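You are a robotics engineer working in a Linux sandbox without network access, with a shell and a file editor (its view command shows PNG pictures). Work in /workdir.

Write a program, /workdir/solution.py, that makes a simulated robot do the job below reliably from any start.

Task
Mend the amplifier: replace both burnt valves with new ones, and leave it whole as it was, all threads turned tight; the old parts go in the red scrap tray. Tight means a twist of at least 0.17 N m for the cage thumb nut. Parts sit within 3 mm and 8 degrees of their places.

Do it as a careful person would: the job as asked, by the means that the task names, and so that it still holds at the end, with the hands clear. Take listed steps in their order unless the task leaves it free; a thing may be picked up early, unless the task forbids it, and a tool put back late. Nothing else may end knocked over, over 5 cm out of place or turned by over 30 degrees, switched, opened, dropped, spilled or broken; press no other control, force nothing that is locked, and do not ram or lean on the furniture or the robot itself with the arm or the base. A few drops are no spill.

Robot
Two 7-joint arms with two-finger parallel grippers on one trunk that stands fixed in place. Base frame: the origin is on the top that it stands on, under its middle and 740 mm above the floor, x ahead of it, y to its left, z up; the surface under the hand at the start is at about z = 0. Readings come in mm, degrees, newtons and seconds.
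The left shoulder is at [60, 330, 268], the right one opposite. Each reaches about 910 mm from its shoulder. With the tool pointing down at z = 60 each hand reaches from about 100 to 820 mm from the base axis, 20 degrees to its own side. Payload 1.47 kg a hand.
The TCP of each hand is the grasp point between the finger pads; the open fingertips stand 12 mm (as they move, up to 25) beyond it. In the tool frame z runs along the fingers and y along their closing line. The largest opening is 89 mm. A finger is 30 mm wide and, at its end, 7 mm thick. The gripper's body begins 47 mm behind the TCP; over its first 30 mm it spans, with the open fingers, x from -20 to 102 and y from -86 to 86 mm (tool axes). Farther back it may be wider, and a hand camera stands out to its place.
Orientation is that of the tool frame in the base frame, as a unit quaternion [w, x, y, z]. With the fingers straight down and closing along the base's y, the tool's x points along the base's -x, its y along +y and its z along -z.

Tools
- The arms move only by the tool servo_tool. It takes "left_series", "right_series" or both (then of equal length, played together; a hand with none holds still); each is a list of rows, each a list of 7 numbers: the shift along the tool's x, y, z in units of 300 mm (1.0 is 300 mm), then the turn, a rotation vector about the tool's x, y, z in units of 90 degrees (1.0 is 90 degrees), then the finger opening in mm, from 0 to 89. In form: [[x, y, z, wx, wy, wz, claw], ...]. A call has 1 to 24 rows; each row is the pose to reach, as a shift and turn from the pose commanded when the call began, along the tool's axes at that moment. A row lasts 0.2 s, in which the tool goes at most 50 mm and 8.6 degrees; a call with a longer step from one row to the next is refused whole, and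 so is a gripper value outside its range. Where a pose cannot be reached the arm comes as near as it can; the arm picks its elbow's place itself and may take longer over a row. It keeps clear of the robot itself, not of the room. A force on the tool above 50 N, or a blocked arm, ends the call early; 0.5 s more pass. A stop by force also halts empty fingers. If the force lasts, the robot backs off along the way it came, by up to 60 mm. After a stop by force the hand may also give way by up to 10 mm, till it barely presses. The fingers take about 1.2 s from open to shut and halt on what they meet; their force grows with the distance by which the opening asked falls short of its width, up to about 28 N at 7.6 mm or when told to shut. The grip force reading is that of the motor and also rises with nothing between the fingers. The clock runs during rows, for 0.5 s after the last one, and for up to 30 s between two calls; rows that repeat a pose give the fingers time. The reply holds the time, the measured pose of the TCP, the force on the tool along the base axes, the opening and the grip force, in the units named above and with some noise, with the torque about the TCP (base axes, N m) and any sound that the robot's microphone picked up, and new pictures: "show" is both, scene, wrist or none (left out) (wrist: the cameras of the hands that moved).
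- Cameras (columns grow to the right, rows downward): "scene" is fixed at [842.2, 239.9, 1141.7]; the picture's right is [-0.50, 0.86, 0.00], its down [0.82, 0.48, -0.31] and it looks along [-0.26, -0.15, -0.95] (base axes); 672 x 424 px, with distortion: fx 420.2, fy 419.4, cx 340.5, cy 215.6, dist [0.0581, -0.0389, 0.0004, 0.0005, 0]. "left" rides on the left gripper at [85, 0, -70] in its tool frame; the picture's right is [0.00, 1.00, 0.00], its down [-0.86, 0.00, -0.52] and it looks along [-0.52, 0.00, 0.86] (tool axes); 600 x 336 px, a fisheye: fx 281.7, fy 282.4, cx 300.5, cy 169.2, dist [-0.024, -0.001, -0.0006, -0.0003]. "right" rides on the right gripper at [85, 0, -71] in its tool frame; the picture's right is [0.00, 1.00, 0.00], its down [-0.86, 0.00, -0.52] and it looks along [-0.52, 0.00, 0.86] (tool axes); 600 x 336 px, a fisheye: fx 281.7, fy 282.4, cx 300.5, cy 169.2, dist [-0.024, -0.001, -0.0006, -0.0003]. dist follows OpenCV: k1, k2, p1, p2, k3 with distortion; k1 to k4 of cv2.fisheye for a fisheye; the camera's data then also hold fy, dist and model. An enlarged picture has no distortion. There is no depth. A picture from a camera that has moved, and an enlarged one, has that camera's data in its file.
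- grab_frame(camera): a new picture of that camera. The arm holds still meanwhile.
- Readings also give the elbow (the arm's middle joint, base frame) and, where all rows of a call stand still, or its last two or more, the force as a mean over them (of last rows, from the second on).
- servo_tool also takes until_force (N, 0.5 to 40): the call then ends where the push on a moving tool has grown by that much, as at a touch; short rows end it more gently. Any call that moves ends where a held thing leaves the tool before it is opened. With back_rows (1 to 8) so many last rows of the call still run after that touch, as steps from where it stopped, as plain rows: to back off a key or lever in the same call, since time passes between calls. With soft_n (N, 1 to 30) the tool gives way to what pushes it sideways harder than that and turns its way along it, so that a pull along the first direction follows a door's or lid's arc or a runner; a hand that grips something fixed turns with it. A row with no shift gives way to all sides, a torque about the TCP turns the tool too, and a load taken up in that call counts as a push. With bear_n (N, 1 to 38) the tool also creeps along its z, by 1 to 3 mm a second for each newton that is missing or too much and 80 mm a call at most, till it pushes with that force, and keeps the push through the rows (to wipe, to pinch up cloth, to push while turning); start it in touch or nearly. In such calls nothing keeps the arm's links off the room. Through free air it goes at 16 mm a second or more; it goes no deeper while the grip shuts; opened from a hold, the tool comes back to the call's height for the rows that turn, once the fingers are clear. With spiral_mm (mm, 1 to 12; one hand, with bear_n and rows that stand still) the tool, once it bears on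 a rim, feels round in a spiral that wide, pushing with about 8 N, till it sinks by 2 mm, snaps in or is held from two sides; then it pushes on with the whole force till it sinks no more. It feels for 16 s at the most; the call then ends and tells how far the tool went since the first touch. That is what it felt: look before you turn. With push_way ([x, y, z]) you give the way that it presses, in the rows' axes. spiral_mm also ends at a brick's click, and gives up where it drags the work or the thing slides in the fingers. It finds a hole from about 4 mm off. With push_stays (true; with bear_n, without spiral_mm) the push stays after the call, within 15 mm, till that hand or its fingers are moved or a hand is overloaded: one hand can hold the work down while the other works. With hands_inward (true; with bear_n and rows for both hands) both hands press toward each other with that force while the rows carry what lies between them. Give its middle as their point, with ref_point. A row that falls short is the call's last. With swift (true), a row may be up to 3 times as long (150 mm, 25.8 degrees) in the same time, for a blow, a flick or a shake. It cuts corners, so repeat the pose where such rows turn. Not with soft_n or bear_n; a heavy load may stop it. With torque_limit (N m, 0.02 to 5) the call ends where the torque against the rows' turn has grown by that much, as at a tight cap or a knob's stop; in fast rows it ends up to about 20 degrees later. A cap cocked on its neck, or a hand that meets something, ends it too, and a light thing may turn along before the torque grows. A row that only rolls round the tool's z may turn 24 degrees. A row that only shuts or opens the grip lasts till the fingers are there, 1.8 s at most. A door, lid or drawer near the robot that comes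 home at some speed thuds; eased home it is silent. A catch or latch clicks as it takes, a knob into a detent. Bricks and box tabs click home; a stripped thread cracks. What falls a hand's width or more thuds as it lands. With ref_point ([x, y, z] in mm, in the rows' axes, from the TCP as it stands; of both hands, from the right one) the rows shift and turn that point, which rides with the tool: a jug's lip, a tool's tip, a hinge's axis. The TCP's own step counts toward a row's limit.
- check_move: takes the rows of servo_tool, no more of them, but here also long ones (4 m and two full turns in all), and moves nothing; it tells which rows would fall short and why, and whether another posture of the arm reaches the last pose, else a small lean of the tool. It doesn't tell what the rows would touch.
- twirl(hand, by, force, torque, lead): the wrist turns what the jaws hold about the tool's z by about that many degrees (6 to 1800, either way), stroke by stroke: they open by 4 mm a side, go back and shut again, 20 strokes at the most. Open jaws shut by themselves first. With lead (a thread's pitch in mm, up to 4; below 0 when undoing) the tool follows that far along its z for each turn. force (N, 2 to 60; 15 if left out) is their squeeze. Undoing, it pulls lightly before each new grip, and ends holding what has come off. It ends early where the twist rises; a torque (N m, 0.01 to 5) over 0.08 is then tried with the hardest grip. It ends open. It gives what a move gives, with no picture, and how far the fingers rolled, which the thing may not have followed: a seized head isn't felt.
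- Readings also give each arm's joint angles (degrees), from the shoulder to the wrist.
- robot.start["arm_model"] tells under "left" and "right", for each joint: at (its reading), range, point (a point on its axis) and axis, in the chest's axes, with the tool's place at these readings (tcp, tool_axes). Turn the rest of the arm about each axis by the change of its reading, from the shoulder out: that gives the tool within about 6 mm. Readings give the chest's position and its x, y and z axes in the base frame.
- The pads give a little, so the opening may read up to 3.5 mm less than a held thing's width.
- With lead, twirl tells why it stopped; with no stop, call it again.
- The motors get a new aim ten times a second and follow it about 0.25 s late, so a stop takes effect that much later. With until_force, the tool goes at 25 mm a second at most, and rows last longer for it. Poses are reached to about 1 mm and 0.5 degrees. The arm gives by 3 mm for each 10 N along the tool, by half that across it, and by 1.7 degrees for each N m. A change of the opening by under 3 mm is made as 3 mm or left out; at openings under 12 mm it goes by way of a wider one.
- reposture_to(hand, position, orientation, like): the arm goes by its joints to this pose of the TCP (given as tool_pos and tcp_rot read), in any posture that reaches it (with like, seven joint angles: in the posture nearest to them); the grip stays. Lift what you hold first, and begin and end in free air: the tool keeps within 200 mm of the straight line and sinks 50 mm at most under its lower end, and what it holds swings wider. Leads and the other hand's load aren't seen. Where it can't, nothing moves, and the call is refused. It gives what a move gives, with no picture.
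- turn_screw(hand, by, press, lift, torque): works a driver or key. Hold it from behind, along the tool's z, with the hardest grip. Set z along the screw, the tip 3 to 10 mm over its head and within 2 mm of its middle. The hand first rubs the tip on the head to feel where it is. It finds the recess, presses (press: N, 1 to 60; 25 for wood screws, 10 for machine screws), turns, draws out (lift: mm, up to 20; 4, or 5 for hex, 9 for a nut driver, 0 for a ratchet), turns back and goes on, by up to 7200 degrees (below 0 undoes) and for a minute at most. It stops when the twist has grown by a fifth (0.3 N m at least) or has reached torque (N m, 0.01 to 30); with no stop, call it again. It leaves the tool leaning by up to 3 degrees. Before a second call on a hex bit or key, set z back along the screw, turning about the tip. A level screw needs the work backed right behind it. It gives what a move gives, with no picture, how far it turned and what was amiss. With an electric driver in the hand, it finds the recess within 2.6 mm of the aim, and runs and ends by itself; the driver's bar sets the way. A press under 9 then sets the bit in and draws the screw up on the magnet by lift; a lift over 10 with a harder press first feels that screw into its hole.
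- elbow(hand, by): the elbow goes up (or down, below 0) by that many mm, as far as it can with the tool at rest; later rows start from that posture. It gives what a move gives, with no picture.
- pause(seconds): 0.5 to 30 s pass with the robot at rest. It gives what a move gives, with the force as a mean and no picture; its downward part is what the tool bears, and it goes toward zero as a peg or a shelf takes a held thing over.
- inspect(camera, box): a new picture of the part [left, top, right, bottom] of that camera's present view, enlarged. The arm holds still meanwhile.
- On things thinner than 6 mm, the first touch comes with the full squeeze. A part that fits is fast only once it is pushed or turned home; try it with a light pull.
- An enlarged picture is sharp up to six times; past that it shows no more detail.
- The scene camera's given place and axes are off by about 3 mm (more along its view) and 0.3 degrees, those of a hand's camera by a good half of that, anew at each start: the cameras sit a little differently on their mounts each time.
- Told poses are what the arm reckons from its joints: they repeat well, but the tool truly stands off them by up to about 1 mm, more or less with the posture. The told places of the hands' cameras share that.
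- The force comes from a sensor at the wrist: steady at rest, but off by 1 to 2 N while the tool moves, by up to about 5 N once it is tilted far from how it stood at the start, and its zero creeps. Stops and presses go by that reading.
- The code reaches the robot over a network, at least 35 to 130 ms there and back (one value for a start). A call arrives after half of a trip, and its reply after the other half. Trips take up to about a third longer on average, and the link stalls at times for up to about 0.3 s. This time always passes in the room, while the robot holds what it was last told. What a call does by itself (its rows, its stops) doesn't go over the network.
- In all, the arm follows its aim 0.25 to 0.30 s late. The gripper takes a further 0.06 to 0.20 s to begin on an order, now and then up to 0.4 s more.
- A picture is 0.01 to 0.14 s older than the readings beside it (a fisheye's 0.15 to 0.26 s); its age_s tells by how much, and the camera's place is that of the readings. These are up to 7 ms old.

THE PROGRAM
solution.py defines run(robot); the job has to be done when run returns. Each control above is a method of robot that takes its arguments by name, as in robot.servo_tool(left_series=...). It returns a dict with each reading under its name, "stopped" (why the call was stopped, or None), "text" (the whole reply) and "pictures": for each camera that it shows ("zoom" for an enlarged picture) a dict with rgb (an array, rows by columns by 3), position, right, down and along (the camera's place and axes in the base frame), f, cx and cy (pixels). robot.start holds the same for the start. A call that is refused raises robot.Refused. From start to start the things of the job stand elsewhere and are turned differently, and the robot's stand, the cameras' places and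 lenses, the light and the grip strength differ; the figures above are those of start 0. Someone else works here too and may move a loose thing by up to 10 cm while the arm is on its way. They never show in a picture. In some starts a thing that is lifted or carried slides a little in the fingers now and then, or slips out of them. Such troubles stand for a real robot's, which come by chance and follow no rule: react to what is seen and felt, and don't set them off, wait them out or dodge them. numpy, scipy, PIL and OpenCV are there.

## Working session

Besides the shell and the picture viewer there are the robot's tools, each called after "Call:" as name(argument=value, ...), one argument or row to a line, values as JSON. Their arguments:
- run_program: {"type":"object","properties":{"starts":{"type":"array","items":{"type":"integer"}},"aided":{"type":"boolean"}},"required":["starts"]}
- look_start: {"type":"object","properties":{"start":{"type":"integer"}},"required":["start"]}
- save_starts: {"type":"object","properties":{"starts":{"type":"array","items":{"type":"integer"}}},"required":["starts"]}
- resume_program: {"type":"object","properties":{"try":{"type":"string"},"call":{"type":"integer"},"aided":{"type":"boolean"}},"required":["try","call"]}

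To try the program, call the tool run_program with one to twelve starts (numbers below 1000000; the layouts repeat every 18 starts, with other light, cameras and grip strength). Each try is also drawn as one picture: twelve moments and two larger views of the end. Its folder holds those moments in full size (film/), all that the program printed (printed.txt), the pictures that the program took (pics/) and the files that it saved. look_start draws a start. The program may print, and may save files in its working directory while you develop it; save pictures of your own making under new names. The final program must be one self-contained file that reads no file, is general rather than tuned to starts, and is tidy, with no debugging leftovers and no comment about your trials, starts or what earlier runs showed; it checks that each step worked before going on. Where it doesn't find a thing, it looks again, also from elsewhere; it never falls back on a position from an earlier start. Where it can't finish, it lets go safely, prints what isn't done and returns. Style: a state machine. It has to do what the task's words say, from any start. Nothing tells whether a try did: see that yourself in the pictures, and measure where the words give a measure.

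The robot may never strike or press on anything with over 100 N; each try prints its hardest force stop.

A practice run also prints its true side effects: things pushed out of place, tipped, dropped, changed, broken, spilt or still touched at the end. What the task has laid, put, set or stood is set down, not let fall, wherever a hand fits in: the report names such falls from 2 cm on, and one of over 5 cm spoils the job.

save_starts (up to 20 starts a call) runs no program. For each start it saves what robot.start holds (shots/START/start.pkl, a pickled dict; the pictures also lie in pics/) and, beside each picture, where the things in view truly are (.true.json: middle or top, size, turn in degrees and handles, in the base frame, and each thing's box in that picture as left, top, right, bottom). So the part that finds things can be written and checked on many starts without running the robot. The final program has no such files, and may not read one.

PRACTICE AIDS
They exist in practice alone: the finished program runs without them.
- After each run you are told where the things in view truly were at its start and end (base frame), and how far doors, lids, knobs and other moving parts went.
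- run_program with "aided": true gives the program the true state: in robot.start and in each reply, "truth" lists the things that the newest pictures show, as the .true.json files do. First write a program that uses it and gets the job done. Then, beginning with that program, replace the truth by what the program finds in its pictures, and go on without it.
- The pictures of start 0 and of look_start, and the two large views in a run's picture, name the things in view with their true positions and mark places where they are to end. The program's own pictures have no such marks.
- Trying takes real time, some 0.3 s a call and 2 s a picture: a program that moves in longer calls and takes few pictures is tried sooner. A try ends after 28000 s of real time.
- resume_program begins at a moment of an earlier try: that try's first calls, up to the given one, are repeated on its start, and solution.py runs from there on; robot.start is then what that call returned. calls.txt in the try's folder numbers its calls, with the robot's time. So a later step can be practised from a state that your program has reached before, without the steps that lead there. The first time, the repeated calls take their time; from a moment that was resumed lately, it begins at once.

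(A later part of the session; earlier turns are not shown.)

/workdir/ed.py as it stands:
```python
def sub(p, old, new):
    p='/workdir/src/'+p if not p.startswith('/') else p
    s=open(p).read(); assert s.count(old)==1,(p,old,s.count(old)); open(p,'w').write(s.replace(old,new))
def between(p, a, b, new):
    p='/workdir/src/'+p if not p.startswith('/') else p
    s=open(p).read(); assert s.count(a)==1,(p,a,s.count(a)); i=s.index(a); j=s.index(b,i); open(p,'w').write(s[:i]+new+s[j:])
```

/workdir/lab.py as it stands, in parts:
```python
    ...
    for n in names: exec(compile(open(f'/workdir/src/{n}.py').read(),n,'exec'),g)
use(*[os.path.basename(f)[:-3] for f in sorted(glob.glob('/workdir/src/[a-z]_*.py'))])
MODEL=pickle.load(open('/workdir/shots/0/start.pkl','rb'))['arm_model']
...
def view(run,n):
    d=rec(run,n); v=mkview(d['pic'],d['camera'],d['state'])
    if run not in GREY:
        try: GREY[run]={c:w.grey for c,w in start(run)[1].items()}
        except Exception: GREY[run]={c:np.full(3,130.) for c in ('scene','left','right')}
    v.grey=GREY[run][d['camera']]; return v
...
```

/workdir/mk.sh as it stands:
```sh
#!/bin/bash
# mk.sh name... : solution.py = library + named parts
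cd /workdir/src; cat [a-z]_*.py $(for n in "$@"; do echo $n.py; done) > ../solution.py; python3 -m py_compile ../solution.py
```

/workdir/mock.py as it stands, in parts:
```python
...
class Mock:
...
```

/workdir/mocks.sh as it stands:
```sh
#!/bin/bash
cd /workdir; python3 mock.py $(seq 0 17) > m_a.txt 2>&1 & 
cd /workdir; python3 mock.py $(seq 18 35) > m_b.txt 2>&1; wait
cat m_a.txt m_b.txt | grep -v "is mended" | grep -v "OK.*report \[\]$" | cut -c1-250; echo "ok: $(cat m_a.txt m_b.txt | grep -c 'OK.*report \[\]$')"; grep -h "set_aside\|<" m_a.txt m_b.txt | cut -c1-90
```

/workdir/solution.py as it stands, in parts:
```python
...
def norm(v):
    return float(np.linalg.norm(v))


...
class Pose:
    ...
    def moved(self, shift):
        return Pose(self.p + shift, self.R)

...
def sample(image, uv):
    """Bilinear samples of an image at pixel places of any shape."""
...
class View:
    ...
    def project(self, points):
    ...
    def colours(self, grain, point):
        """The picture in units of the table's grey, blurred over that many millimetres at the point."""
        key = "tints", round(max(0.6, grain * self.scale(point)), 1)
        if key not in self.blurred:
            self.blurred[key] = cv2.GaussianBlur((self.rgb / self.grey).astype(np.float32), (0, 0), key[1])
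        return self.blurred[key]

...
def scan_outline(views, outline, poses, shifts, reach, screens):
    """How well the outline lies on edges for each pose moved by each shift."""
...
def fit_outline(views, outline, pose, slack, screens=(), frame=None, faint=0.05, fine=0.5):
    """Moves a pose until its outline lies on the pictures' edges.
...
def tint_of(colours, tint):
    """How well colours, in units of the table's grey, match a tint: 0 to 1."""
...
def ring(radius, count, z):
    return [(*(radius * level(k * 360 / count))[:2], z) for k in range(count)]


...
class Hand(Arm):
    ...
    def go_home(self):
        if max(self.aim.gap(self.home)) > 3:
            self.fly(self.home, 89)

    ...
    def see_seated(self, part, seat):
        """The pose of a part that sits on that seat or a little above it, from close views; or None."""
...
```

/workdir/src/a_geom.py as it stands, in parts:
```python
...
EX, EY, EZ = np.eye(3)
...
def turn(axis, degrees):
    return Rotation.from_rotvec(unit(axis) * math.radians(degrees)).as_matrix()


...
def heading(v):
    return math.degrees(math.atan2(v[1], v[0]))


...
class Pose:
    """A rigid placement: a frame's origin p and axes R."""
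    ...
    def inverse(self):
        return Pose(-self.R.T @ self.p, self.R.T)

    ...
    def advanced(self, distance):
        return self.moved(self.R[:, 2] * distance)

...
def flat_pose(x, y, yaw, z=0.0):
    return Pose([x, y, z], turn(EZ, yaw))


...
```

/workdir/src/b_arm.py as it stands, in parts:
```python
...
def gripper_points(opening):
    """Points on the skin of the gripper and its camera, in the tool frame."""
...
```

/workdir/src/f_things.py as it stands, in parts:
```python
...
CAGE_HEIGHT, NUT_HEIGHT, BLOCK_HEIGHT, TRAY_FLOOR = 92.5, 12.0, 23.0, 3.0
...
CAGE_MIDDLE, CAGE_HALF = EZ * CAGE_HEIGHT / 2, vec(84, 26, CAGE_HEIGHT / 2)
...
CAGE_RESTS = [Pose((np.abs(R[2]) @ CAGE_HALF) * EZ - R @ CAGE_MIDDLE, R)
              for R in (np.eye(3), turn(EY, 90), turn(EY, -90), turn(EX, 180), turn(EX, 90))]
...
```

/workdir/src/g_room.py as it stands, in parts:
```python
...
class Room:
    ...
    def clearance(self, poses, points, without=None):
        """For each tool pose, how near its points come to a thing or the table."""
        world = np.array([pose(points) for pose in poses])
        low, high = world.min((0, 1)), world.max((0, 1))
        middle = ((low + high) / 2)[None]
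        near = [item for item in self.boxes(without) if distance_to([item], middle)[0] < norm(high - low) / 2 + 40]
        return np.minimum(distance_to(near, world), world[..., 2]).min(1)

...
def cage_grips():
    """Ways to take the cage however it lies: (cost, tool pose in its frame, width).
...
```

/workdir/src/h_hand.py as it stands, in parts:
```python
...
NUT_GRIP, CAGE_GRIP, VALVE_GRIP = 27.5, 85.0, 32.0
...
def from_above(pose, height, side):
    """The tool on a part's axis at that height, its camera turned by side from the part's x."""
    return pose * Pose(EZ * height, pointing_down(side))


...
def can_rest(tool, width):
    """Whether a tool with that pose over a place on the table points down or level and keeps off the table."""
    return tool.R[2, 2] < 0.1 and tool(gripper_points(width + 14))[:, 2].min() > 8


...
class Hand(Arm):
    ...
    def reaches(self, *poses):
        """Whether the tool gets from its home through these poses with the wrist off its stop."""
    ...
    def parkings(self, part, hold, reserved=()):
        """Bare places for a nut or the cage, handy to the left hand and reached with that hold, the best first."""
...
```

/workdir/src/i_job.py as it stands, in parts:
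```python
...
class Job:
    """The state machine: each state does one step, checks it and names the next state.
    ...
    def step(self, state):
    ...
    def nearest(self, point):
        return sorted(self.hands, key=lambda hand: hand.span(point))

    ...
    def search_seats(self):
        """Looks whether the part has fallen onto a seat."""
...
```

```bash
cd /workdir && cat > m10.py <<'E'
import mock
from mock import *
for n in (7,1,15,3,9):
    robot=Mock(n); mock.JOB=job=Job(robot); room=job.room; job.step('survey'); cage=room.cage; cage.state='missing'
    for p in room.nuts+room.burnt: p.state='lost'
    place=next(job.left.parkings(cage,from_above(flat_pose(0,0,0),CAGE_GRIP,0).inverse()))
    print(n,'place',place.p.round(),round(place.yaw),'amp',room.amplifier.p.round(),round(room.amplifier.yaw),'leaflet',room.leaflet.p.round())
    for k,rest0 in ((4,CAGE_RESTS[4]),(5,Pose(EZ*26-turn(EX,-90)@CAGE_MIDDLE,turn(EX,-90)))):
        pose=place*rest0; cage.state,cage.pose='loose',pose
        for hand in job.hands:
            c=[0,0,0]; gaps=[]
            for (cost,grip,width),rest in itertools.product(cage_grips(),CAGE_RESTS[:4]):
                tool=pose*grip
                if tool.R[2,2]<-0.4 and can_rest(rest*grip,width):
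                    way=[tool.advanced(-b) for b in (60,30,0)]; c[0]+=1
                    g=room.clearance(way,gripper_points(width+20),cage).min(); r=hand.reaches(way[0],tool); gaps.append((round(g),int(r),round(tool.R[2,2],2)))
            print('  ',k,hand.side,'mouth',round(heading(-pose.R[:,2])),gaps)
E
OMP_NUM_THREADS=1 python3 m10.py; grep -n "def gripper_points" -A22 src/*.py | cut -d- -f3- ; grep -n "def clearance" -A10 src/g_room.py
```

```text
7 place [410. -42.   0.] -75 amp [537.  83.   0.] 135 leaflet [222.  90.   0.]
   4 left mouth 15 [(-20, 0, np.float64(-0.57)), (-20, 0, np.float64(-0.57)), (-24, 0, np.float64(-0.57)), (-24, 0, np.float64(-0.57)), (-18, 1, np.float64(-0.71)), (-18, 1, np.float64(-0.71)), (-25, 1, np.float64(-0.71)), (-25, 1, np.float64(-0.71)), (-15, 1, np.float64(-0.82)), (-15, 1, np.float64(-0.82)), (-22, 1, np.float64(-0.82)), (-22, 1, np.float64(-0.82)), (-17, 1, np.float64(-0.91)), (-17, 1, np.float64(-0.91)), (-17, 1, np.float64(-0.91)), (-17, 1, np.float64(-0.91)), (-17, 0, np.float64(-0.57)), (-17, 0, np.float64(-0.57)), (-24, 0, np.float64(-0.57)), (-24, 0, np.float64(-0.57)), (-13, 0, np.float64(-0.71)), (-13, 0, np.float64(-0.71)), (-24, 0, np.float64(-0.71)), (-24, 0, np.float64(-0.71)), (-1, 0, np.float64(-0.82)), (-1, 0, np.float64(-0.82)), (-22, 0, np.float64(-0.82)), (-22, 0, np.float64(-0.82)), (6, 0, np.float64(-0.91)), (6, 0, np.float64(-0.91)), (-15, 0, np.float64(-0.91)), (-15, 0, np.float64(-0.91))]
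   4 right mouth 15 [(-20, 0, np.float64(-0.57)), (-20, 0, np.float64(-0.57)), (-24, 0, np.float64(-0.57)), (-24, 0, np.float64(-0.57)), (-18, 0, np.float64(-0.71)), (-18, 0, np.float64(-0.71)), (-25, 0, np.float64(-0.71)), (-25, 0, np.float64(-0.71)), (-15, 1, np.float64(-0.82)), (-15, 1, np.float64(-0.82)), (-22, 1, np.float64(-0.82)), (-22, 1, np.float64(-0.82)), (-17, 1, np.float64(-0.91)), (-17, 1, np.float64(-0.91)), (-17, 1, np.float64(-0.91)), (-17, 1, np.float64(-0.91)), (-17, 0, np.float64(-0.57)), (-17, 0, np.float64(-0.57)), (-24, 0, np.float64(-0.57)), (-24, 0, np.float64(-0.57)), (-13, 0, np.float64(-0.71)), (-13, 0, np.float64(-0.71)), (-24, 1, np.float64(-0.71)), (-24, 1, np.float64(-0.71)), (-1, 0, np.float64(-0.82)), (-1, 0, np.float64(-0.82)), (-22, 1, np.float64(-0.82)), (-22, 1, np.float64(-0.82)), (6, 0, np.float64(-0.91)), (6, 0, np.float64(-0.91)), (-15, 1, np.float64(-0.91)), (-15, 1, np.float64(-0.91))]
   5 left mouth -165 [(-34, 0, np.float64(-0.57)), (-34, 0, np.float64(-0.57)), (-34, 0, np.float64(-0.57)), (-34, 0, np.float64(-0.57)), (-34, 0, np.float64(-0.71)), (-34, 0, np.float64(-0.71)), (-34, 0, np.float64(-0.71)), (-34, 0, np.float64(-0.71)), (-34, 0, np.float64(-0.82)), (-34, 0, np.float64(-0.82)), (-34, 0, np.float64(-0.82)), (-34, 0, np.float64(-0.82)), (-34, 0, np.float64(-0.91)), (-34, 0, np.float64(-0.91)), (-34, 0, np.float64(-0.91)), (-34, 0, np.float64(-0.91)), (-15, 0, np.float64(-0.57)), (-15, 0, np.float64(-0.57)), (-24, 0, np.float64(-0.57)), (-24, 0, np.float64(-0.57)), (-9, 0, np.float64(-0.71)), (-9, 0, np.float64(-0.71)), (-9, 0, np.float64(-0.71)), (-9, 0, np.float64(-0.71)), (1, 0, np.float64(-0.82)), (1, 0, np.float64(-0.82)), (1, 0, np.float64(-0.82)), (1, 0, np.float64(-0.82)), (6, 0, np.float64(-0.91)), (6, 0, np.float64(-0.91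)), (6, 0, np.float64(-0.91)), (6, 0, np.float64(-0.91))]
   5 right mouth -165 [(-34, 0, np.float64(-0.57)), (-34, 0, np.float64(-0.57)), (-34, 0, np.float64(-0.57)), (-34, 0, np.float64(-0.57)), (-34, 0, np.float64(-0.71)), (-34, 0, np.float64(-0.71)), (-34, 0, np.float64(-0.71)), (-34, 0, np.float64(-0.71)), (-34, 0, np.float64(-0.82)), (-34, 0, np.float64(-0.82)), (-34, 0, np.float64(-0.82)), (-34, 0, np.float64(-0.82)), (-34, 0, np.float64(-0.91)), (-34, 0, np.float64(-0.91)), (-34, 0, np.float64(-0.91)), (-34, 0, np.float64(-0.91)), (-15, 0, np.float64(-0.57)), (-15, 0, np.float64(-0.57)), (-24, 0, np.float64(-0.57)), (-24, 0, np.float64(-0.57)), (-9, 0, np.float64(-0.71)), (-9, 0, np.float64(-0.71)), (-9, 0, np.float64(-0.71)), (-9, 0, np.float64(-0.71)), (1, 0, np.float64(-0.82)), (1, 0, np.float64(-0.82)), (1, 0, np.float64(-0.82)), (1, 0, np.float64(-0.82)), (6, 0, np.float64(-0.91)), (6, 0, np.float64(-0.91)), (6, 0, np.float64(-0.91)), (6, 0, np.float64(-0.91))]
1 place [506. 234.   0.] 60 amp [615. 133.   0.] 58 leaflet [276.  30.   0.]
   4 left mouth 150 [(-33, 0, np.float64(-0.57)), (-33, 0, np.float64(-0.57)), (-33, 0, np.float64(-0.57)), (-33, 0, np.float64(-0.57)), (-23, 0, np.float64(-0.71)), (-23, 0, np.float64(-0.71)), (-28, 0, np.float64(-0.71)), (-28, 0, np.float64(-0.71)), (-12, 0, np.float64(-0.82)), (-12, 0, np.float64(-0.82)), (-29, 0, np.float64(-0.82)), (-29, 0, np.float64(-0.82)), (2, 0, np.float64(-0.91)), (2, 0, np.float64(-0.91)), (-28, 0, np.float64(-0.91)), (-28, 0, np.float64(-0.91)), (6, 0, np.float64(-0.57)), (6, 0, np.float64(-0.57)), (-24, 1, np.float64(-0.57)), (-24, 1, np.float64(-0.57)), (6, 0, np.float64(-0.71)), (6, 0, np.float64(-0.71)), (-5, 1, np.float64(-0.71)), (-5, 1, np.float64(-0.71)), (6, 0, np.float64(-0.82)), (6, 0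, np.float64(-0.82)), (6, 0, np.float64(-0.82)), (6, 0, np.float64(-0.82)), (6, 0, np.float64(-0.91)), (6, 0, np.float64(-0.91)), (6, 0, np.float64(-0.91)), (6, 0, np.float64(-0.91))]
   4 right mouth 150 [(-33, 0, np.float64(-0.57)), (-33, 0, np.float64(-0.57)), (-33, 0, np.float64(-0.57)), (-33, 0, np.float64(-0.57)), (-23, 0, np.float64(-0.71)), (-23, 0, np.float64(-0.71)), (-28, 0, np.float64(-0.71)), (-28, 0, np.float64(-0.71)), (-12, 0, np.float64(-0.82)), (-12, 0, np.float64(-0.82)), (-29, 0, np.float64(-0.82)), (-29, 0, np.float64(-0.82)), (2, 0, np.float64(-0.91)), (2, 0, np.float64(-0.91)), (-28, 0, np.float64(-0.91)), (-28, 0, np.float64(-0.91)), (6, 0, np.float64(-0.57)), (6, 0, np.float64(-0.57)), (-24, 0, np.float64(-0.57)), (-24, 0, np.float64(-0.57)), (6, 0, np.float64(-0.71)), (6, 0, np.float64(-0.71)), (-5, 0, np.float64(-0.71)), (-5, 0, np.float64(-0.71)), (6, 0, np.float64(-0.82)), (6, 0, np.float64(-0.82)), (6, 0, np.float64(-0.82)), (6, 0, np.float64(-0.82)), (6, 0, np.float64(-0.91)), (6, 0, np.float64(-0.91)), (6, 0, np.float64(-0.91)), (6, 0, np.float64(-0.91))]
   5 left mouth -30 [(-20, 0, np.float64(-0.57)), (-20, 0, np.float64(-0.57)), (-24, 0, np.float64(-0.57)), (-24, 0, np.float64(-0.57)), (-13, 0, np.float64(-0.71)), (-13, 0, np.float64(-0.71)), (-25, 0, np.float64(-0.71)), (-25, 0, np.float64(-0.71)), (-11, 0, np.float64(-0.82)), (-11, 0, np.float64(-0.82)), (-22, 1, np.float64(-0.82)), (-22, 1, np.float64(-0.82)), (-10, 0, np.float64(-0.91)), (-10, 0, np.float64(-0.91)), (-15, 1, np.float64(-0.91)), (-15, 1, np.float64(-0.91)), (-21, 0, np.float64(-0.57)), (-21, 0, np.float64(-0.57)), (-24, 0, np.float64(-0.57)), (-24, 0, np.float64(-0.57)), (-23, 0, np.float64(-0.71)), (-23, 0, np.float64(-0.71)), (-25, 0, np.float64(-0.71)), (-25, 0,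 np.float64(-0.71)), (-21, 0, np.float64(-0.82)), (-21, 0, np.float64(-0.82)), (-24, 1, np.float64(-0.82)), (-24, 1, np.float64(-0.82)), (-19, 0, np.float64(-0.91)), (-19, 0, np.float64(-0.91)), (-22, 1, np.float64(-0.91)), (-22, 1, np.float64(-0.91))]
   5 right mouth -30 [(-20, 0, np.float64(-0.57)), (-20, 0, np.float64(-0.57)), (-24, 0, np.float64(-0.57)), (-24, 0, np.float64(-0.57)), (-13, 0, np.float64(-0.71)), (-13, 0, np.float64(-0.71)), (-25, 0, np.float64(-0.71)), (-25, 0, np.float64(-0.71)), (-11, 0, np.float64(-0.82)), (-11, 0, np.float64(-0.82)), (-22, 0, np.float64(-0.82)), (-22, 0, np.float64(-0.82)), (-10, 1, np.float64(-0.91)), (-10, 1, np.float64(-0.91)), (-15, 1, np.float64(-0.91)), (-15, 1, np.float64(-0.91)), (-21, 0, np.float64(-0.57)), (-21, 0, np.float64(-0.57)), (-24, 0, np.float64(-0.57)), (-24, 0, np.float64(-0.57)), (-23, 0, np.float64(-0.71)), (-23, 0, np.float64(-0.71)), (-25, 0, np.float64(-0.71)), (-25, 0, np.float64(-0.71)), (-21, 0, np.float64(-0.82)), (-21, 0, np.float64(-0.82)), (-24, 0, np.float64(-0.82)), (-24, 0, np.float64(-0.82)), (-19, 0, np.float64(-0.91)), (-19, 0, np.float64(-0.91)), (-22, 0, np.float64(-0.91)), (-22, 0, np.float64(-0.91))]
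15 place [482.  90.   0.] -75 amp [647.  93.   0.] 85 leaflet [216.  72.   0.]
   4 left mouth 15 [(-20, 0, np.float64(-0.57)), (-20, 0, np.float64(-0.57)), (-24, 0, np.float64(-0.57)), (-24, 0, np.float64(-0.57)), (-21, 0, np.float64(-0.71)), (-21, 0, np.float64(-0.71)), (-25, 0, np.float64(-0.71)), (-25, 0, np.float64(-0.71)), (-14, 1, np.float64(-0.82)), (-14, 1, np.float64(-0.82)), (-23, 1, np.float64(-0.82)), (-23, 1, np.float64(-0.82)), (-4, 1, np.float64(-0.91)), (-4, 1, np.float64(-0.91)), (-17, 1, np.float64(-0.91)), (-17, 1, np.float64(-0.91)), (-20, 0, np.float64(-0.57)), (-20, 0, np.float64(-0.57)), (-24, 0, np.float64(-0.57)), (-24, 0, np.float64(-0.57)), (-18, 0, np.float64(-0.71)), (-18, 0, np.float64(-0.71)), (-25, 0, np.float64(-0.71)), (-25, 0, np.float64(-0.71)), (-16, 0, np.float64(-0.82)), (-16, 0, np.float64(-0.82)), (-22, 0, np.float64(-0.82)), (-22, 0, np.float64(-0.82)), (-19, 0, np.float64(-0.91)), (-19, 0, np.float64(-0.91)), (-19, 0, np.float64(-0.91)), (-19, 0, np.float64(-0.91))]
   4 right mouth 15 [(-20, 0, np.float64(-0.57)), (-20, 0, np.float64(-0.57)), (-24, 0, np.float64(-0.57)), (-24, 0, np.float64(-0.57)), (-21, 0, np.float64(-0.71)), (-21, 0, np.float64(-0.71)), (-25, 0, np.float64(-0.71)), (-25, 0, np.float64(-0.71)), (-14, 0, np.float64(-0.82)), (-14, 0, np.float64(-0.82)), (-23, 0, np.float64(-0.82)), (-23, 0, np.float64(-0.82)), (-4, 0, np.float64(-0.91)), (-4, 0, np.float64(-0.91)), (-17, 0, np.float64(-0.91)), (-17, 0, np.float64(-0.91)), (-20, 0, np.float64(-0.57)), (-20, 0, np.float64(-0.57)), (-24, 0, np.float64(-0.57)), (-24, 0, np.float64(-0.57)), (-18, 0, np.float64(-0.71)), (-18, 0, np.float64(-0.71)), (-25, 0, np.float64(-0.71)), (-25, 0, np.float64(-0.71)), (-16, 0, np.float64(-0.82)), (-16, 0, np.float64(-0.82)), (-22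, 0, np.float64(-0.82)), (-22, 0, np.float64(-0.82)), (-19, 0, np.float64(-0.91)), (-19, 0, np.float64(-0.91)), (-19, 0, np.float64(-0.91)), (-19, 0, np.float64(-0.91))]
   5 left mouth -165 [(-33, 0, np.float64(-0.57)), (-33, 0, np.float64(-0.57)), (-34, 0, np.float64(-0.57)), (-34, 0, np.float64(-0.57)), (-29, 0, np.float64(-0.71)), (-29, 0, np.float64(-0.71)), (-33, 0, np.float64(-0.71)), (-33, 0, np.float64(-0.71)), (6, 0, np.float64(-0.82)), (6, 0, np.float64(-0.82)), (-33, 0, np.float64(-0.82)), (-33, 0, np.float64(-0.82)), (6, 0, np.float64(-0.91)), (6, 0, np.float64(-0.91)), (-17, 1, np.float64(-0.91)), (-17, 1, np.float64(-0.91)), (-31, 0, np.float64(-0.57)), (-31, 0, np.float64(-0.57)), (-31, 0, np.float64(-0.57)), (-31, 0, np.float64(-0.57)), (-14, 0, np.float64(-0.71)), (-14, 0, np.float64(-0.71)), (-32, 0, np.float64(-0.71)), (-32, 0, np.float64(-0.71)), (6, 0, np.float64(-0.82)), (6, 0, np.float64(-0.82)), (-11, 1, np.float64(-0.82)), (-11, 1, np.float64(-0.82)), (6, 1, np.float64(-0.91)), (6, 1, np.float64(-0.91)), (6, 1, np.float64(-0.91)), (6, 1, np.float64(-0.91))]
   5 right mouth -165 [(-33, 0, np.float64(-0.57)), (-33, 0, np.float64(-0.57)), (-34, 0, np.float64(-0.57)), (-34, 0, np.float64(-0.57)), (-29, 0, np.float64(-0.71)), (-29, 0, np.float64(-0.71)), (-33, 0, np.float64(-0.71)), (-33, 0, np.float64(-0.71)), (6, 0, np.float64(-0.82)), (6, 0, np.float64(-0.82)), (-33, 0, np.float64(-0.82)), (-33, 0, np.float64(-0.82)), (6, 1, np.float64(-0.91)), (6, 1, np.float64(-0.91)), (-17, 0, np.float64(-0.91)), (-17, 0, np.float64(-0.91)), (-31, 0, np.float64(-0.57)), (-31, 0, np.float64(-0.57)), (-31, 0, np.float64(-0.57)), (-31, 0, np.float64(-0.57)), (-14, 0, np.float64(-0.71)), (-14, 0, np.float64(-0.71)), (-32, 0, np.float64(-0.71)), (-32, 0, np.float64(-0.71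)), (6, 0, np.float64(-0.82)), (6, 0, np.float64(-0.82)), (-11, 0, np.float64(-0.82)), (-11, 0, np.float64(-0.82)), (6, 1, np.float64(-0.91)), (6, 1, np.float64(-0.91)), (6, 0, np.float64(-0.91)), (6, 0, np.float64(-0.91))]
3 place [614. 174.   0.] -60 amp [489.  57.   0.] 112 leaflet [216. -12.   0.]
   4 left mouth 30 [(5, 0, np.float64(-0.57)), (5, 0, np.float64(-0.57)), (-24, 0, np.float64(-0.57)), (-24, 0, np.float64(-0.57)), (6, 0, np.float64(-0.71)), (6, 0, np.float64(-0.71)), (-5, 0, np.float64(-0.71)), (-5, 0, np.float64(-0.71)), (6, 0, np.float64(-0.82)), (6, 0, np.float64(-0.82)), (-1, 0, np.float64(-0.82)), (-1, 0, np.float64(-0.82)), (6, 1, np.float64(-0.91)), (6, 1, np.float64(-0.91)), (5, 1, np.float64(-0.91)), (5, 1, np.float64(-0.91)), (6, 0, np.float64(-0.57)), (6, 0, np.float64(-0.57)), (-24, 0, np.float64(-0.57)), (-24, 0, np.float64(-0.57)), (6, 0, np.float64(-0.71)), (6, 0, np.float64(-0.71)), (-5, 0, np.float64(-0.71)), (-5, 0, np.float64(-0.71)), (6, 0, np.float64(-0.82)), (6, 0, np.float64(-0.82)), (6, 0, np.float64(-0.82)), (6, 0, np.float64(-0.82)), (6, 0, np.float64(-0.91)), (6, 0, np.float64(-0.91)), (6, 0, np.float64(-0.91)), (6, 0, np.float64(-0.91))]
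   4 right mouth 30 [(5, 0, np.float64(-0.57)), (5, 0, np.float64(-0.57)), (-24, 0, np.float64(-0.57)), (-24, 0, np.float64(-0.57)), (6, 0, np.float64(-0.71)), (6, 0, np.float64(-0.71)), (-5, 0, np.float64(-0.71)), (-5, 0, np.float64(-0.71)), (6, 0, np.float64(-0.82)), (6, 0, np.float64(-0.82)), (-1, 0, np.float64(-0.82)), (-1, 0, np.float64(-0.82)), (6, 0, np.float64(-0.91)), (6, 0, np.float64(-0.91)), (5, 0, np.float64(-0.91)), (5, 0, np.float64(-0.91)), (6, 0, np.float64(-0.57)), (6, 0, np.float64(-0.57)), (-24, 0, np.float64(-0.57)), (-24, 0, np.float64(-0.57)), (6, 0, np.float64(-0.71)), (6, 0, np.float64(-0.71)), (-5, 0, np.float64(-0.71)), (-5, 0, np.float64(-0.71)), (6, 0, np.float64(-0.82)), (6, 0, np.float64(-0.82)), (6, 0, np.float64(-0.82)), (6, 0, np.float64(-0.82)), (6, 0, np.float64(-0.91)), (6, 0, np.float64(-0.91)), (6, 0, np.float64(-0.91)), (6, 0, np.float64(-0.91))]
   5 left mouth -150 [(-20, 0, np.float64(-0.57)), (-20, 0, np.float64(-0.57)), (-24, 1, np.float64(-0.57)), (-24, 1, np.float64(-0.57)), (-24, 0, np.float64(-0.71)), (-24, 0, np.float64(-0.71)), (-25, 1, np.float64(-0.71)), (-25, 1, np.float64(-0.71)), (-21, 1, np.float64(-0.82)), (-21, 1, np.float64(-0.82)), (-22, 1, np.float64(-0.82)), (-22, 1, np.float64(-0.82)), (-12, 1, np.float64(-0.91)), (-12, 1, np.float64(-0.91)), (-21, 1, np.float64(-0.91)), (-21, 1, np.float64(-0.91)), (-20, 1, np.float64(-0.57)), (-20, 1, np.float64(-0.57)), (-24, 1, np.float64(-0.57)), (-24, 1, np.float64(-0.57)), (-2, 1, np.float64(-0.71)), (-2, 1, np.float64(-0.71)), (-25, 1, np.float64(-0.71)), (-25, 1, np.float64(-0.71)), (-4, 1, np.float64(-0.82)), (-4, 1, np.float64(-0.82)), (-22, 1, np.float64(-0.82)), (-22, 1, np.float64(-0.82)), (-4, 1, np.float64(-0.91)), (-4, 1, np.float64(-0.91)), (-15, 1, np.float64(-0.91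)), (-15, 1, np.float64(-0.91))]
   5 right mouth -150 [(-20, 0, np.float64(-0.57)), (-20, 0, np.float64(-0.57)), (-24, 0, np.float64(-0.57)), (-24, 0, np.float64(-0.57)), (-24, 0, np.float64(-0.71)), (-24, 0, np.float64(-0.71)), (-25, 0, np.float64(-0.71)), (-25, 0, np.float64(-0.71)), (-21, 0, np.float64(-0.82)), (-21, 0, np.float64(-0.82)), (-22, 0, np.float64(-0.82)), (-22, 0, np.float64(-0.82)), (-12, 1, np.float64(-0.91)), (-12, 1, np.float64(-0.91)), (-21, 1, np.float64(-0.91)), (-21, 1, np.float64(-0.91)), (-20, 0, np.float64(-0.57)), (-20, 0, np.float64(-0.57)), (-24, 0, np.float64(-0.57)), (-24, 0, np.float64(-0.57)), (-2, 0, np.float64(-0.71)), (-2, 0, np.float64(-0.71)), (-25, 0, np.float64(-0.71)), (-25, 0, np.float64(-0.71)), (-4, 0, np.float64(-0.82)), (-4, 0, np.float64(-0.82)), (-22, 0, np.float64(-0.82)), (-22, 0, np.float64(-0.82)), (-4, 0, np.float64(-0.91)), (-4, 0, np.float64(-0.91)), (-15, 0, np.float64(-0.91)), (-15, 0, np.float64(-0.91))]
9 place [ 362. -186.    0.] -45 amp [515. 125.   0.] 74 leaflet [264. 162.   0.]
   4 left mouth 45 [(-19, 1, np.float64(-0.57)), (-19, 1, np.float64(-0.57)), (-24, 0, np.float64(-0.57)), (-24, 0, np.float64(-0.57)), (-17, 1, np.float64(-0.71)), (-17, 1, np.float64(-0.71)), (-25, 1, np.float64(-0.71)), (-25, 1, np.float64(-0.71)), (-9, 1, np.float64(-0.82)), (-9, 1, np.float64(-0.82)), (-22, 1, np.float64(-0.82)), (-22, 1, np.float64(-0.82)), (-1, 1, np.float64(-0.91)), (-1, 1, np.float64(-0.91)), (-19, 1, np.float64(-0.91)), (-19, 1, np.float64(-0.91)), (6, 0, np.float64(-0.57)), (6, 0, np.float64(-0.57)), (-24, 0, np.float64(-0.57)), (-24, 0, np.float64(-0.57)), (6, 1, np.float64(-0.71)), (6, 1, np.float64(-0.71)), (-5, 1, np.float64(-0.71)), (-5, 1, np.float64(-0.71)), (6, 1, np.float64(-0.82)), (6, 1, np.float64(-0.82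)), (6, 1, np.float64(-0.82)), (6, 1, np.float64(-0.82)), (6, 1, np.float64(-0.91)), (6, 1, np.float64(-0.91)), (6, 1, np.float64(-0.91)), (6, 1, np.float64(-0.91))]
   4 right mouth 45 [(-19, 0, np.float64(-0.57)), (-19, 0, np.float64(-0.57)), (-24, 1, np.float64(-0.57)), (-24, 1, np.float64(-0.57)), (-17, 0, np.float64(-0.71)), (-17, 0, np.float64(-0.71)), (-25, 1, np.float64(-0.71)), (-25, 1, np.float64(-0.71)), (-9, 0, np.float64(-0.82)), (-9, 0, np.float64(-0.82)), (-22, 1, np.float64(-0.82)), (-22, 1, np.float64(-0.82)), (-1, 0, np.float64(-0.91)), (-1, 0, np.float64(-0.91)), (-19, 1, np.float64(-0.91)), (-19, 1, np.float64(-0.91)), (6, 0, np.float64(-0.57)), (6, 0, np.float64(-0.57)), (-24, 1, np.float64(-0.57)), (-24, 1, np.float64(-0.57)), (6, 0, np.float64(-0.71)), (6, 0, np.float64(-0.71)), (-5, 1, np.float64(-0.71)), (-5, 1, np.float64(-0.71)), (6, 0, np.float64(-0.82)), (6, 0, np.float64(-0.82)), (6, 1, np.float64(-0.82)), (6, 1, np.float64(-0.82)), (6, 0, np.float64(-0.91)), (6, 0, np.float64(-0.91)), (6, 1, np.float64(-0.91)), (6, 1, np.float64(-0.91))]
   5 left mouth -135 [(6, 1, np.float64(-0.57)), (6, 1, np.float64(-0.57)), (-24, 0, np.float64(-0.57)), (-24, 0, np.float64(-0.57)), (6, 1, np.float64(-0.71)), (6, 1, np.float64(-0.71)), (-5, 0, np.float64(-0.71)), (-5, 0, np.float64(-0.71)), (6, 1, np.float64(-0.82)), (6, 1, np.float64(-0.82)), (6, 0, np.float64(-0.82)), (6, 0, np.float64(-0.82)), (6, 0, np.float64(-0.91)), (6, 0, np.float64(-0.91)), (6, 0, np.float64(-0.91)), (6, 0, np.float64(-0.91)), (6, 0, np.float64(-0.57)), (6, 0, np.float64(-0.57)), (-24, 0, np.float64(-0.57)), (-24, 0, np.float64(-0.57)), (6, 0, np.float64(-0.71)), (6, 0, np.float64(-0.71)), (-5, 0, np.float64(-0.71)), (-5, 0, np.float64(-0.71)), (6, 0, np.float64(-0.82)), (6, 0,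 np.float64(-0.82)), (6, 0, np.float64(-0.82)), (6, 0, np.float64(-0.82)), (6, 0, np.float64(-0.91)), (6, 0, np.float64(-0.91)), (6, 0, np.float64(-0.91)), (6, 0, np.float64(-0.91))]
   5 right mouth -135 [(6, 0, np.float64(-0.57)), (6, 0, np.float64(-0.57)), (-24, 0, np.float64(-0.57)), (-24, 0, np.float64(-0.57)), (6, 0, np.float64(-0.71)), (6, 0, np.float64(-0.71)), (-5, 0, np.float64(-0.71)), (-5, 0, np.float64(-0.71)), (6, 0, np.float64(-0.82)), (6, 0, np.float64(-0.82)), (6, 0, np.float64(-0.82)), (6, 0, np.float64(-0.82)), (6, 0, np.float64(-0.91)), (6, 0, np.float64(-0.91)), (6, 0, np.float64(-0.91)), (6, 0, np.float64(-0.91)), (6, 0, np.float64(-0.57)), (6, 0, np.float64(-0.57)), (-24, 1, np.float64(-0.57)), (-24, 1, np.float64(-0.57)), (6, 0, np.float64(-0.71)), (6, 0, np.float64(-0.71)), (-5, 1, np.float64(-0.71)), (-5, 1, np.float64(-0.71)), (6, 0, np.float64(-0.82)), (6, 0, np.float64(-0.82)), (6, 1, np.float64(-0.82)), (6, 1, np.float64(-0.82)), (6, 0, np.float64(-0.91)), (6, 0, np.float64(-0.91)), (6, 0, np.float64(-0.91)), (6, 0, np.float64(-0.91))]
src/b_arm.py:63:def gripper_points(opening):
    """Points on the skin of the gripper and its camera, in the tool frame."""
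    pad, tip = opening / 2, fingertip(opening)
    finger = [(pad, tip), (pad + 3.5, tip), (pad, tip - 10), (pad, tip - 25)]
    finger += [(pad + 7 + 0.4 * back, tip - back) for back in (0, 2.5, 5, 8, 11, 15, 20, 28, 38, 50, 61)]
    points = [(x, side * y, z) for y, z in finger for side in (-1, 1) for x in (-15, -7.5, 0, 7.5, 15)]
    points += [(x, y * (pad + 41), -47) for x in (-20, -7, 7, 20) for y in np.linspace(-1, 1, 11)]
    points += [(38 * math.cos(a), (58 if z > -160 else 40) * math.sin(a), z) for a in np.arange(12) * math.pi / 6
               for z in (-78, -96, -114, -132, -150, -175, -200, -230, -260, -290)]
    connector = [(-58, y, z) for y in (-22, 0, 22) for z in (-78, -93, -108, -123)]
    camera = [(x, y, -47) for x in np.linspace(32, 102, 7) for y in (-26, -13, 0, 13, 26)]
    camera += [(113, y, z) for y in (-20, 0, 20) for z in (-70, -100)]
    return np.array(points + connector + camera)


class Arm:
    """One hand: its readings, the pose it was last told, and its moves."""

    def __init__(self, link, side):
        self.link, self.side = link, side
        start = link.latest
        chest = Pose(start["chest position"], np.array(start["chest axes"]).T)
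        self.chain = Kinematics(start["arm_model"][side], chest)
77:    def clearance(self, poses, points, without=None):
78-        """For each tool pose, how near its points come to a thing or the table."""
79-        world = np.array([pose(points) for pose in poses])
80-        low, high = world.min((0, 1)), world.max((0, 1))
81-        middle = ((low + high) / 2)[None]
82-        near = [item for item in self.boxes(without) if distance_to([item], middle)[0] < norm(high - low) / 2 + 40]
83-        return np.minimum(distance_to(near, world), world[..., 2]).min(1)
84-
85-    def furnish(self, views):
86-        """Finds the amplifier, the tray, the valve block and the leaflet. Tells whether all were found."""
87-        plan, caged = Plan(views, (520, 0), (320, 600), 6.0), self.cage.state in ON_SEAT
```

```bash
cd /workdir && cp -r src old/src_cage_righting && python3 - <<'E'
import glob
text=open('old/solution_clean_b.py').read()
files=sorted(glob.glob('src/[a-z]_*.py'))
heads=[open(f).readline() for f in files]
idx=[0]+[text.index(h) for h in heads[1:]]+[len(text)]
assert idx==sorted(idx)
import os; os.makedirs('/tmp/b',exist_ok=True)
for f,a,b in zip(files,idx,idx[1:]): open('/tmp/b/'+os.path.basename(f),'w').write(text[a:b])
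E
for f in /tmp/b/*.py; do cmp -s $f src/$(basename $f) || echo differs $(basename $f); done; diff -U2 /tmp/b/f_things.py src/f_things.py | sed -n 1,75p | cut -c1-130; diff -U4 /tmp/b/i_job.py src/i_job.py | sed -n 14,45p;  diff -U2 /tmp/b/g_room.py src/g_room.py | sed -n 1,70p | cut -c1-130
```

```text
differs f_things.py
differs g_room.py
differs h_hand.py
differs i_job.py
--- /tmp/b/f_things.py	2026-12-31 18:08:14.262966801 +0000
+++ src/f_things.py	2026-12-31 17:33:41.184749261 +0000
@@ -7,11 +7,18 @@
 CAGE_TOP = DECK + CAGE_HEIGHT
 LEAFLET_BOARD = Pose((0, -96, 0), turn(EX, -27.2))
+CAGE_MIDDLE, CAGE_HALF = EZ * CAGE_HEIGHT / 2, vec(84, 26, CAGE_HEIGHT / 2)
+# How the cage can rest on a place: upright, on either end, upside down, on its side.
+CAGE_RESTS = [Pose((np.abs(R[2]) @ CAGE_HALF) * EZ - R @ CAGE_MIDDLE, R)
+              for R in (np.eye(3), turn(EY, 90), turn(EY, -90), turn(EX, 180), turn(EX, 90))]
 NUT_ON_RIM = Pose((-NUT_HEIGHT / 2, 0, 11.8), axes_from(EX, EZ))
 
 
-def cage_pattern(floor):
-    top = floor + CAGE_HEIGHT
-    return [(spots(both(0, 16, 32, 48), (-17, 0, 17), top) + spots(both(79), both(21), top), "red", 3),
-            (spots(both(100, 115), (-15, 0, 15), top) + spots(both(0, 35, 70), both(42), top), "red", -2)]
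+CAGE_PATTERN = [(spots(both(0, 16, 32, 48), (-17, 0, 17), CAGE_TOP) + spots(both(79), both(21), CAGE_TOP), "red", 3),
+                (spots(both(100, 115), (-15, 0, 15), CAGE_TOP) + spots(both(0, 35, 70), both(42), CAGE_TOP), "red", -2)]
+
+
+def bulk_pattern(floor):
+    """The cage, however it lies."""
+    return [(ring(0, 1, floor + 45) + ring(18, 6, floor + 45) + ring(34, 10, floor + 45), "red", 1)]
 
 
@@ -114,5 +121,7 @@
     k, j = np.unravel_index(merits.argmax(), merits.shape)
     standing = fit_outline(views, nut_outline, poses[k].moved(shifts[j]), [1, 2, 2, 5, 5, 0], screens)
-    lying = fit_outline(views, nut_outline, near, [8, 8, 0, 0, 0, 0], screens)
+    shifts = 2 * shifts
+    likeliest = shifts[scan_outline(views, nut_outline, [near], shifts, 1.5, screens).argmax()]
+    lying = fit_outline(views, nut_outline, near.moved(likeliest), [3, 3, 0, 0, 0, 0], screens)
     if standing.seen > 0.5 and standing.support > max(0.66, lying.support + 0.1):
         middle, axis = standing.pose(EZ * NUT_HEIGHT / 2), standing.pose.R[:, 2]
@@ -122,7 +131,7 @@
     else:
         return None
-    inside = pose(ring(8, 12, NUT_HEIGHT / 2))
-    brass = [tint_of(sample(view.colours(0.8, near.p), view.project(inside)), "yellow").mean() for view in views]
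-    return pose if max(brass) > 0.55 else None
+    inside = pose(ring(5, 12, 6) + ring(8.5, 18, 6) + ring(7, 12, 3) + ring(7, 12, 9))
+    brass = [tint_of(sample(view.colours(0.15, near.p), view.project(inside)), "yellow").mean() for view in views]
+    return pose if max(brass) > 0.6 else None
 
 
@@ -145,4 +154,80 @@
 
 
+def cage_edges(eye):
+    """All edges of the cage that show, however it lies."""
+    rows, offset = [], (eye - CAGE_MIDDLE) / CAGE_HALF
+    for k, a, b in itertools.product(range(3), (-1, 1), (-1, 1)):
+        along, first, second = np.roll(np.eye(3), -k, 0) * [[1], [a], [b]]
+        if max(offset @ first, offset @ second) > 1:
+            ends = [CAGE_MIDDLE + (first + second + way * along) * CAGE_HALF for way in (-1, 1)]
+            rows.append(straight_edge(*ends, first + second, 0, int(CAGE_HALF[k] / 2)))
+    return np.vstack(rows)
+
+
+def fit_cage_shape(views, near, screens, reds):
+    """The pose in which the cage's bulk covers the most red and the least else, near that point, and its merit.
+
+    screens may hide it; in front of reds, which are red themselves, it does not show."""
+    maps, random = [], np.random.default_rng(0)
+    corners = CAGE_HALF * np.array(list(itertools.product((-1, 1), repeat=3)))
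+    for view in views:
+        red = tint_of(view.colours(3.0, near), "red") > 0.3
+        worth = np.where(red, 1.0, -0.3 - 0.7 * view.mask(screens)) * view.mask(reds)
+        maps.append(cv2.resize(worth.astype(np.float32), None, fx=0.2, fy=0.2, interpolation=cv2.INTER_AREA))
+
+    def merit(pose):
+        points, covered, area = pose(corners), 0.0, 0.0
+        for view, worth in zip(views, maps):
+            hull = cv2.convexHull(np.clip(3.2 * view.project(points) - 6, -30000, 30000).astype(np.int32))
+            covered += np.vdot(cv2.fillConvexPoly(np.zeros_like(worth), hull, 1.0, shift=4), worth)
@@ -165,15 +167,15 @@
                 parts.pop(0)
         return not parts
 
     def search_seats(self):
+        """Looks whether the part has fallen onto a seat."""
         room, part = self.room, self.part
         for seat in room.free_seats(part) if part.pose else ():
             place = room.amplifier * seat
-            if norm((place.p - part.pose.p)[:2]) < 35:
-                hand = self.nearest(place.p)[0] if part in room.new else self.left
-                hand.other.go_home()
-                pose = hand.see_seated(part, place)
+            if norm((place.p - part.pose.p)[:2]) < 150 or part.misses > 1:
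+                self.right.go_home()
+                pose = self.left.see_seated(part, place)
                 if pose:
                     self.reopen(seat, pose)
                     return "choose"
         by_block = part in room.new and (part.pose is None or norm(part.pose.p - room.block.p) < 170)
@@ -236,12 +238,12 @@
             part.state = "lost"
         raise Setback(f"the {part.name} is not found")
 
     def find_again(self):
-        """Looks where a valve that was just moved has come to rest."""
-        valve = self.part
-        valve.state, base = "missing", valve.pose(EZ * VALVE_BASE)
-        self.pick_out([valve], [flat_pose(base[0], base[1], 0, self.room.floor_under(base))])
+        """Looks where a valve or the cage that was just moved has come to rest."""
+        part = self.part
+        part.state, base = "missing", part.pose(CAGE_MIDDLE if part.kind == "cage" else EZ * VALVE_BASE)
--- /tmp/b/g_room.py	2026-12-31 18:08:14.262987521 +0000
+++ src/g_room.py	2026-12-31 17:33:41.190438385 +0000
@@ -2,4 +2,5 @@
 
 FLOOR_STEP = 6.0
+NUT_WIDTH, CAGE_WIDTH, CAGE_WALL, GLASS_WIDTH, PAD_HALF = 24.8, 52.0, 2.0, 28.8, 15.0
 EXTENTS = {"nut": (both(12.5), both(12.5), (0, NUT_HEIGHT)),
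            "cage": (both(84), both(26), (0, CAGE_HEIGHT)),
@@ -7,5 +8,5 @@
 # For each kind of part: its outline, and the height and radius of a ball that holds what shows of it.
 LOOKS = {"nut": (nut_outline, NUT_HEIGHT, 26), "cage": (cage_outline, CAGE_HEIGHT, 95), "valve": (valve_outline, 0, 48)}
-PATTERNS = {"nut": (nut_pattern, [0]), "cage": (cage_pattern, np.arange(0, 180, 4)), "valve": (base_pattern, [0])}
+PATTERNS = {"nut": nut_pattern, "cage": bulk_pattern, "valve": base_pattern}
 ON_SEAT = ("fitted", "started", "mended")
 
@@ -71,4 +72,7 @@
         return [item for item in self.boxes(without) if max(item[0](np.array(item[1:]))[:, 2]) > height]
 
+    def red_boxes(self):
+        return tray_boxes(self.tray) + leaflet_boxes(self.leaflet)[:1]
+
     def clearance(self, poses, points, without=None):
         """For each tool pose, how near its points come to a thing or the table."""
@@ -83,6 +87,5 @@
         plan, caged = Plan(views, (520, 0), (320, 600), 6.0), self.cage.state in ON_SEAT
         self.leaflet = Plan(views, (300, 0), (220, 450), 6.0).locate(LEAFLET_PATTERN, np.arange(40, 140, 3))[0][1]
-        cage = cage_pattern(DECK) if caged else []
-        things = (("amplifier", AMPLIFIER_PATTERN + cage, 360, amplifier_outline(caged)),
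+        things = (("amplifier", AMPLIFIER_PATTERN + CAGE_PATTERN * caged, 360, amplifier_outline(caged)),
                   ("tray", TRAY_PATTERN, 180, tray_outline), ("block", BLOCK_PATTERN, 180, block_outline))
         for name, pattern, yaws, outline in things:
@@ -137,9 +140,9 @@
     def likely_places(self, kind, views, centre, half):
         """Where the views may show a loose part of that kind, the likeliest first: poses on the floors under them."""
-        pattern, yaws = PATTERNS[kind]
-        places = []
-        for floor in (0.0,) if kind == "cage" else (0.0, TRAY_FLOOR, BLOCK_HEIGHT, DECK, TRANSFORMER_TOP, CAGE_TOP):
-            plan = Plan(views, centre, half, 3.0 if kind == "nut" else 4.0, self.boxes_above(max(floor + 5, 35)))
-            for merit, pose in plan.locate(pattern(floor), yaws, 20, 30):
+        places, is_cage = [], kind == "cage"
+        for floor in (0.0, DECK) if is_cage else (0.0, TRAY_FLOOR, BLOCK_HEIGHT, DECK, TRANSFORMER_TOP, CAGE_TOP):
+            hidden = self.red_boxes() if is_cage else self.boxes_above(max(floor + 5, 35))
+            plan = Plan(views, centre, half, 3.0 if kind == "nut" else 4.0, hidden)
+            for merit, pose in plan.locate(PATTERNS[kind](floor), [0], 20, 30):
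                 place = pose.moved(EZ * floor)
                 if merit > 0.1 and self.bears(place.p) and distance_to(self.boxes(), place(EZ * 16)[None])[0] > 7:
@@ -167,3 +170,24 @@
     return grips
 
+
+@functools.cache
+def cage_grips():
+    """Ways to take the cage however it lies: (cost, tool pose in its frame, width).
+
+    Across its width where that is free; else by an end wall, with one finger in its mouth."""
+    places = spots(both(35, 70) + [0], [0], 8) + spots(both(35, 70) + [0], [0], CAGE_HEIGHT - 8)
+    places += [(x, 0, z) for x in both(76) for z in (25, 46, 68)]
+    grips, bulk, skin = [], [cage_box(flat_pose(0, 0, 0))], gripper_points(CAGE_WIDTH + 20)
+    for place, pitch, side in itertools.product(places, range(0, 360, 15), (0, 180)):
+        tool = Pose(place, turn(EY, pitch) @ pointing_down(side))
+        if distance_to(bulk, np.vstack([tool(skin), tool(EZ * -47)])).min() > 6 > distance_to(bulk, tool(EZ * 30)[None]):
+            grips.append((norm(tool.p - CAGE_MIDDLE) / 20, tool, CAGE_WIDTH))
+    for end, flank, slope, side in itertools.product((-1, 1), (-1, 1), (35, 45, 55, 65), (1, -1)):
+        cos, sin = level(slope)[:2]
+        height = 6 + PAD_HALF * cos
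+        tips = vec(83 * end, flank * (height - 26), ((50 - height) * cos - PAD_HALF - 3) / sin)
+        axes = axes_from(vec(0, -flank * sin, cos), side * vec(0, flank * cos, sin))
+        grips.append((6 + slope / 8, Pose(tips, axes).advanced(-fingertip(CAGE_WALL)), CAGE_WALL))
+    return grips
+
```

```bash
cd /workdir && cp /tmp/b/*.py src/ && python3 - <<'E'
from ed import *
sub('f_things.py','''    lying = fit_outline(views, nut_outline, near, [8, 8, 0, 0, 0, 0], screens)
''','''    shifts = 2 * shifts
    likeliest = shifts[scan_outline(views, nut_outline, [near], shifts, 1.5, screens).argmax()]
    lying = fit_outline(views, nut_outline, near.moved(likeliest), [3, 3, 0, 0, 0, 0], screens)
''')
sub('f_things.py','''    inside = pose(ring(8, 12, NUT_HEIGHT / 2))
    brass = [tint_of(sample(view.colours(0.8, near.p), view.project(inside)), "yellow").mean() for view in views]
    return pose if max(brass) > 0.55 else None
''','''    inside = pose(ring(5, 12, 6) + ring(8.5, 18, 6) + ring(7, 12, 3) + ring(7, 12, 9))
    brass = [tint_of(sample(view.colours(0.15, near.p), view.project(inside)), "yellow").mean() for view in views]
    return pose if max(brass) > 0.6 else None
''')
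sub('i_job.py','''    def search_seats(self):
''','''    def search_seats(self):
        """Looks whether the part has fallen onto a seat."""
''')
sub('i_job.py','''            if norm((place.p - part.pose.p)[:2]) < 35:
                hand = self.nearest(place.p)[0] if part in room.new else self.left
                hand.other.go_home()
                pose = hand.see_seated(part, place)
''','''            if norm((place.p - part.pose.p)[:2]) < 150 or part.misses > 1:
                self.right.go_home()
                pose = self.left.see_seated(part, place)
''')
E
./mk.sh; diff old/solution_clean_b.py solution.py; awk 'length>120' solution.py | wc -l; wc -l solution.py; export OMP_NUM_THREADS=1; time ./mocks.sh | grep -v "turned tight" | tail -12
```

```text
929c929,931
<     lying = fit_outline(views, nut_outline, near, [8, 8, 0, 0, 0, 0], screens)
---
>     shifts = 2 * shifts
>     likeliest = shifts[scan_outline(views, nut_outline, [near], shifts, 1.5, screens).argmax()]
>     lying = fit_outline(views, nut_outline, near.moved(likeliest), [3, 3, 0, 0, 0, 0], screens)
937,939c939,941
<     inside = pose(ring(8, 12, NUT_HEIGHT / 2))
<     brass = [tint_of(sample(view.colours(0.8, near.p), view.project(inside)), "yellow").mean() for view in views]
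<     return pose if max(brass) > 0.55 else None
---
>     inside = pose(ring(5, 12, 6) + ring(8.5, 18, 6) + ring(7, 12, 3) + ring(7, 12, 9))
>     brass = [tint_of(sample(view.colours(0.15, near.p), view.project(inside)), "yellow").mean() for view in views]
>     return pose if max(brass) > 0.6 else None
1979a1982
>         """Looks whether the part has fallen onto a seat."""
1983,1986c1986,1988
<             if norm((place.p - part.pose.p)[:2]) < 35:
<                 hand = self.nearest(place.p)[0] if part in room.new else self.left
<                 hand.other.go_home()
<                 pose = hand.see_seated(part, place)
---
>             if norm((place.p - part.pose.p)[:2]) < 150 or part.misses > 1:
>                 self.right.go_home()
>                 pose = self.left.see_seated(part, place)
0
2546 solution.py
ok: 36
13 OK sim 550s calls 249+0 cpu 15s roll_away set_aside fetch_part[410, 42] fetch_part[422,
16 OK sim 584s calls 278+1 cpu 16s roll_away roll_away set_aside fetch_part[434, 18] fetch
30 OK sim 554s calls 248+0 cpu 13s roll_away set_aside fetch_part[338, -186] fetch_part[45
31 OK sim 556s calls 249+1 cpu 15s roll_away set_aside fetch_part[410, 42] fetch_part[422,
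real	3m41.783s
user	6m57.165s
sys	0m7.119s
```

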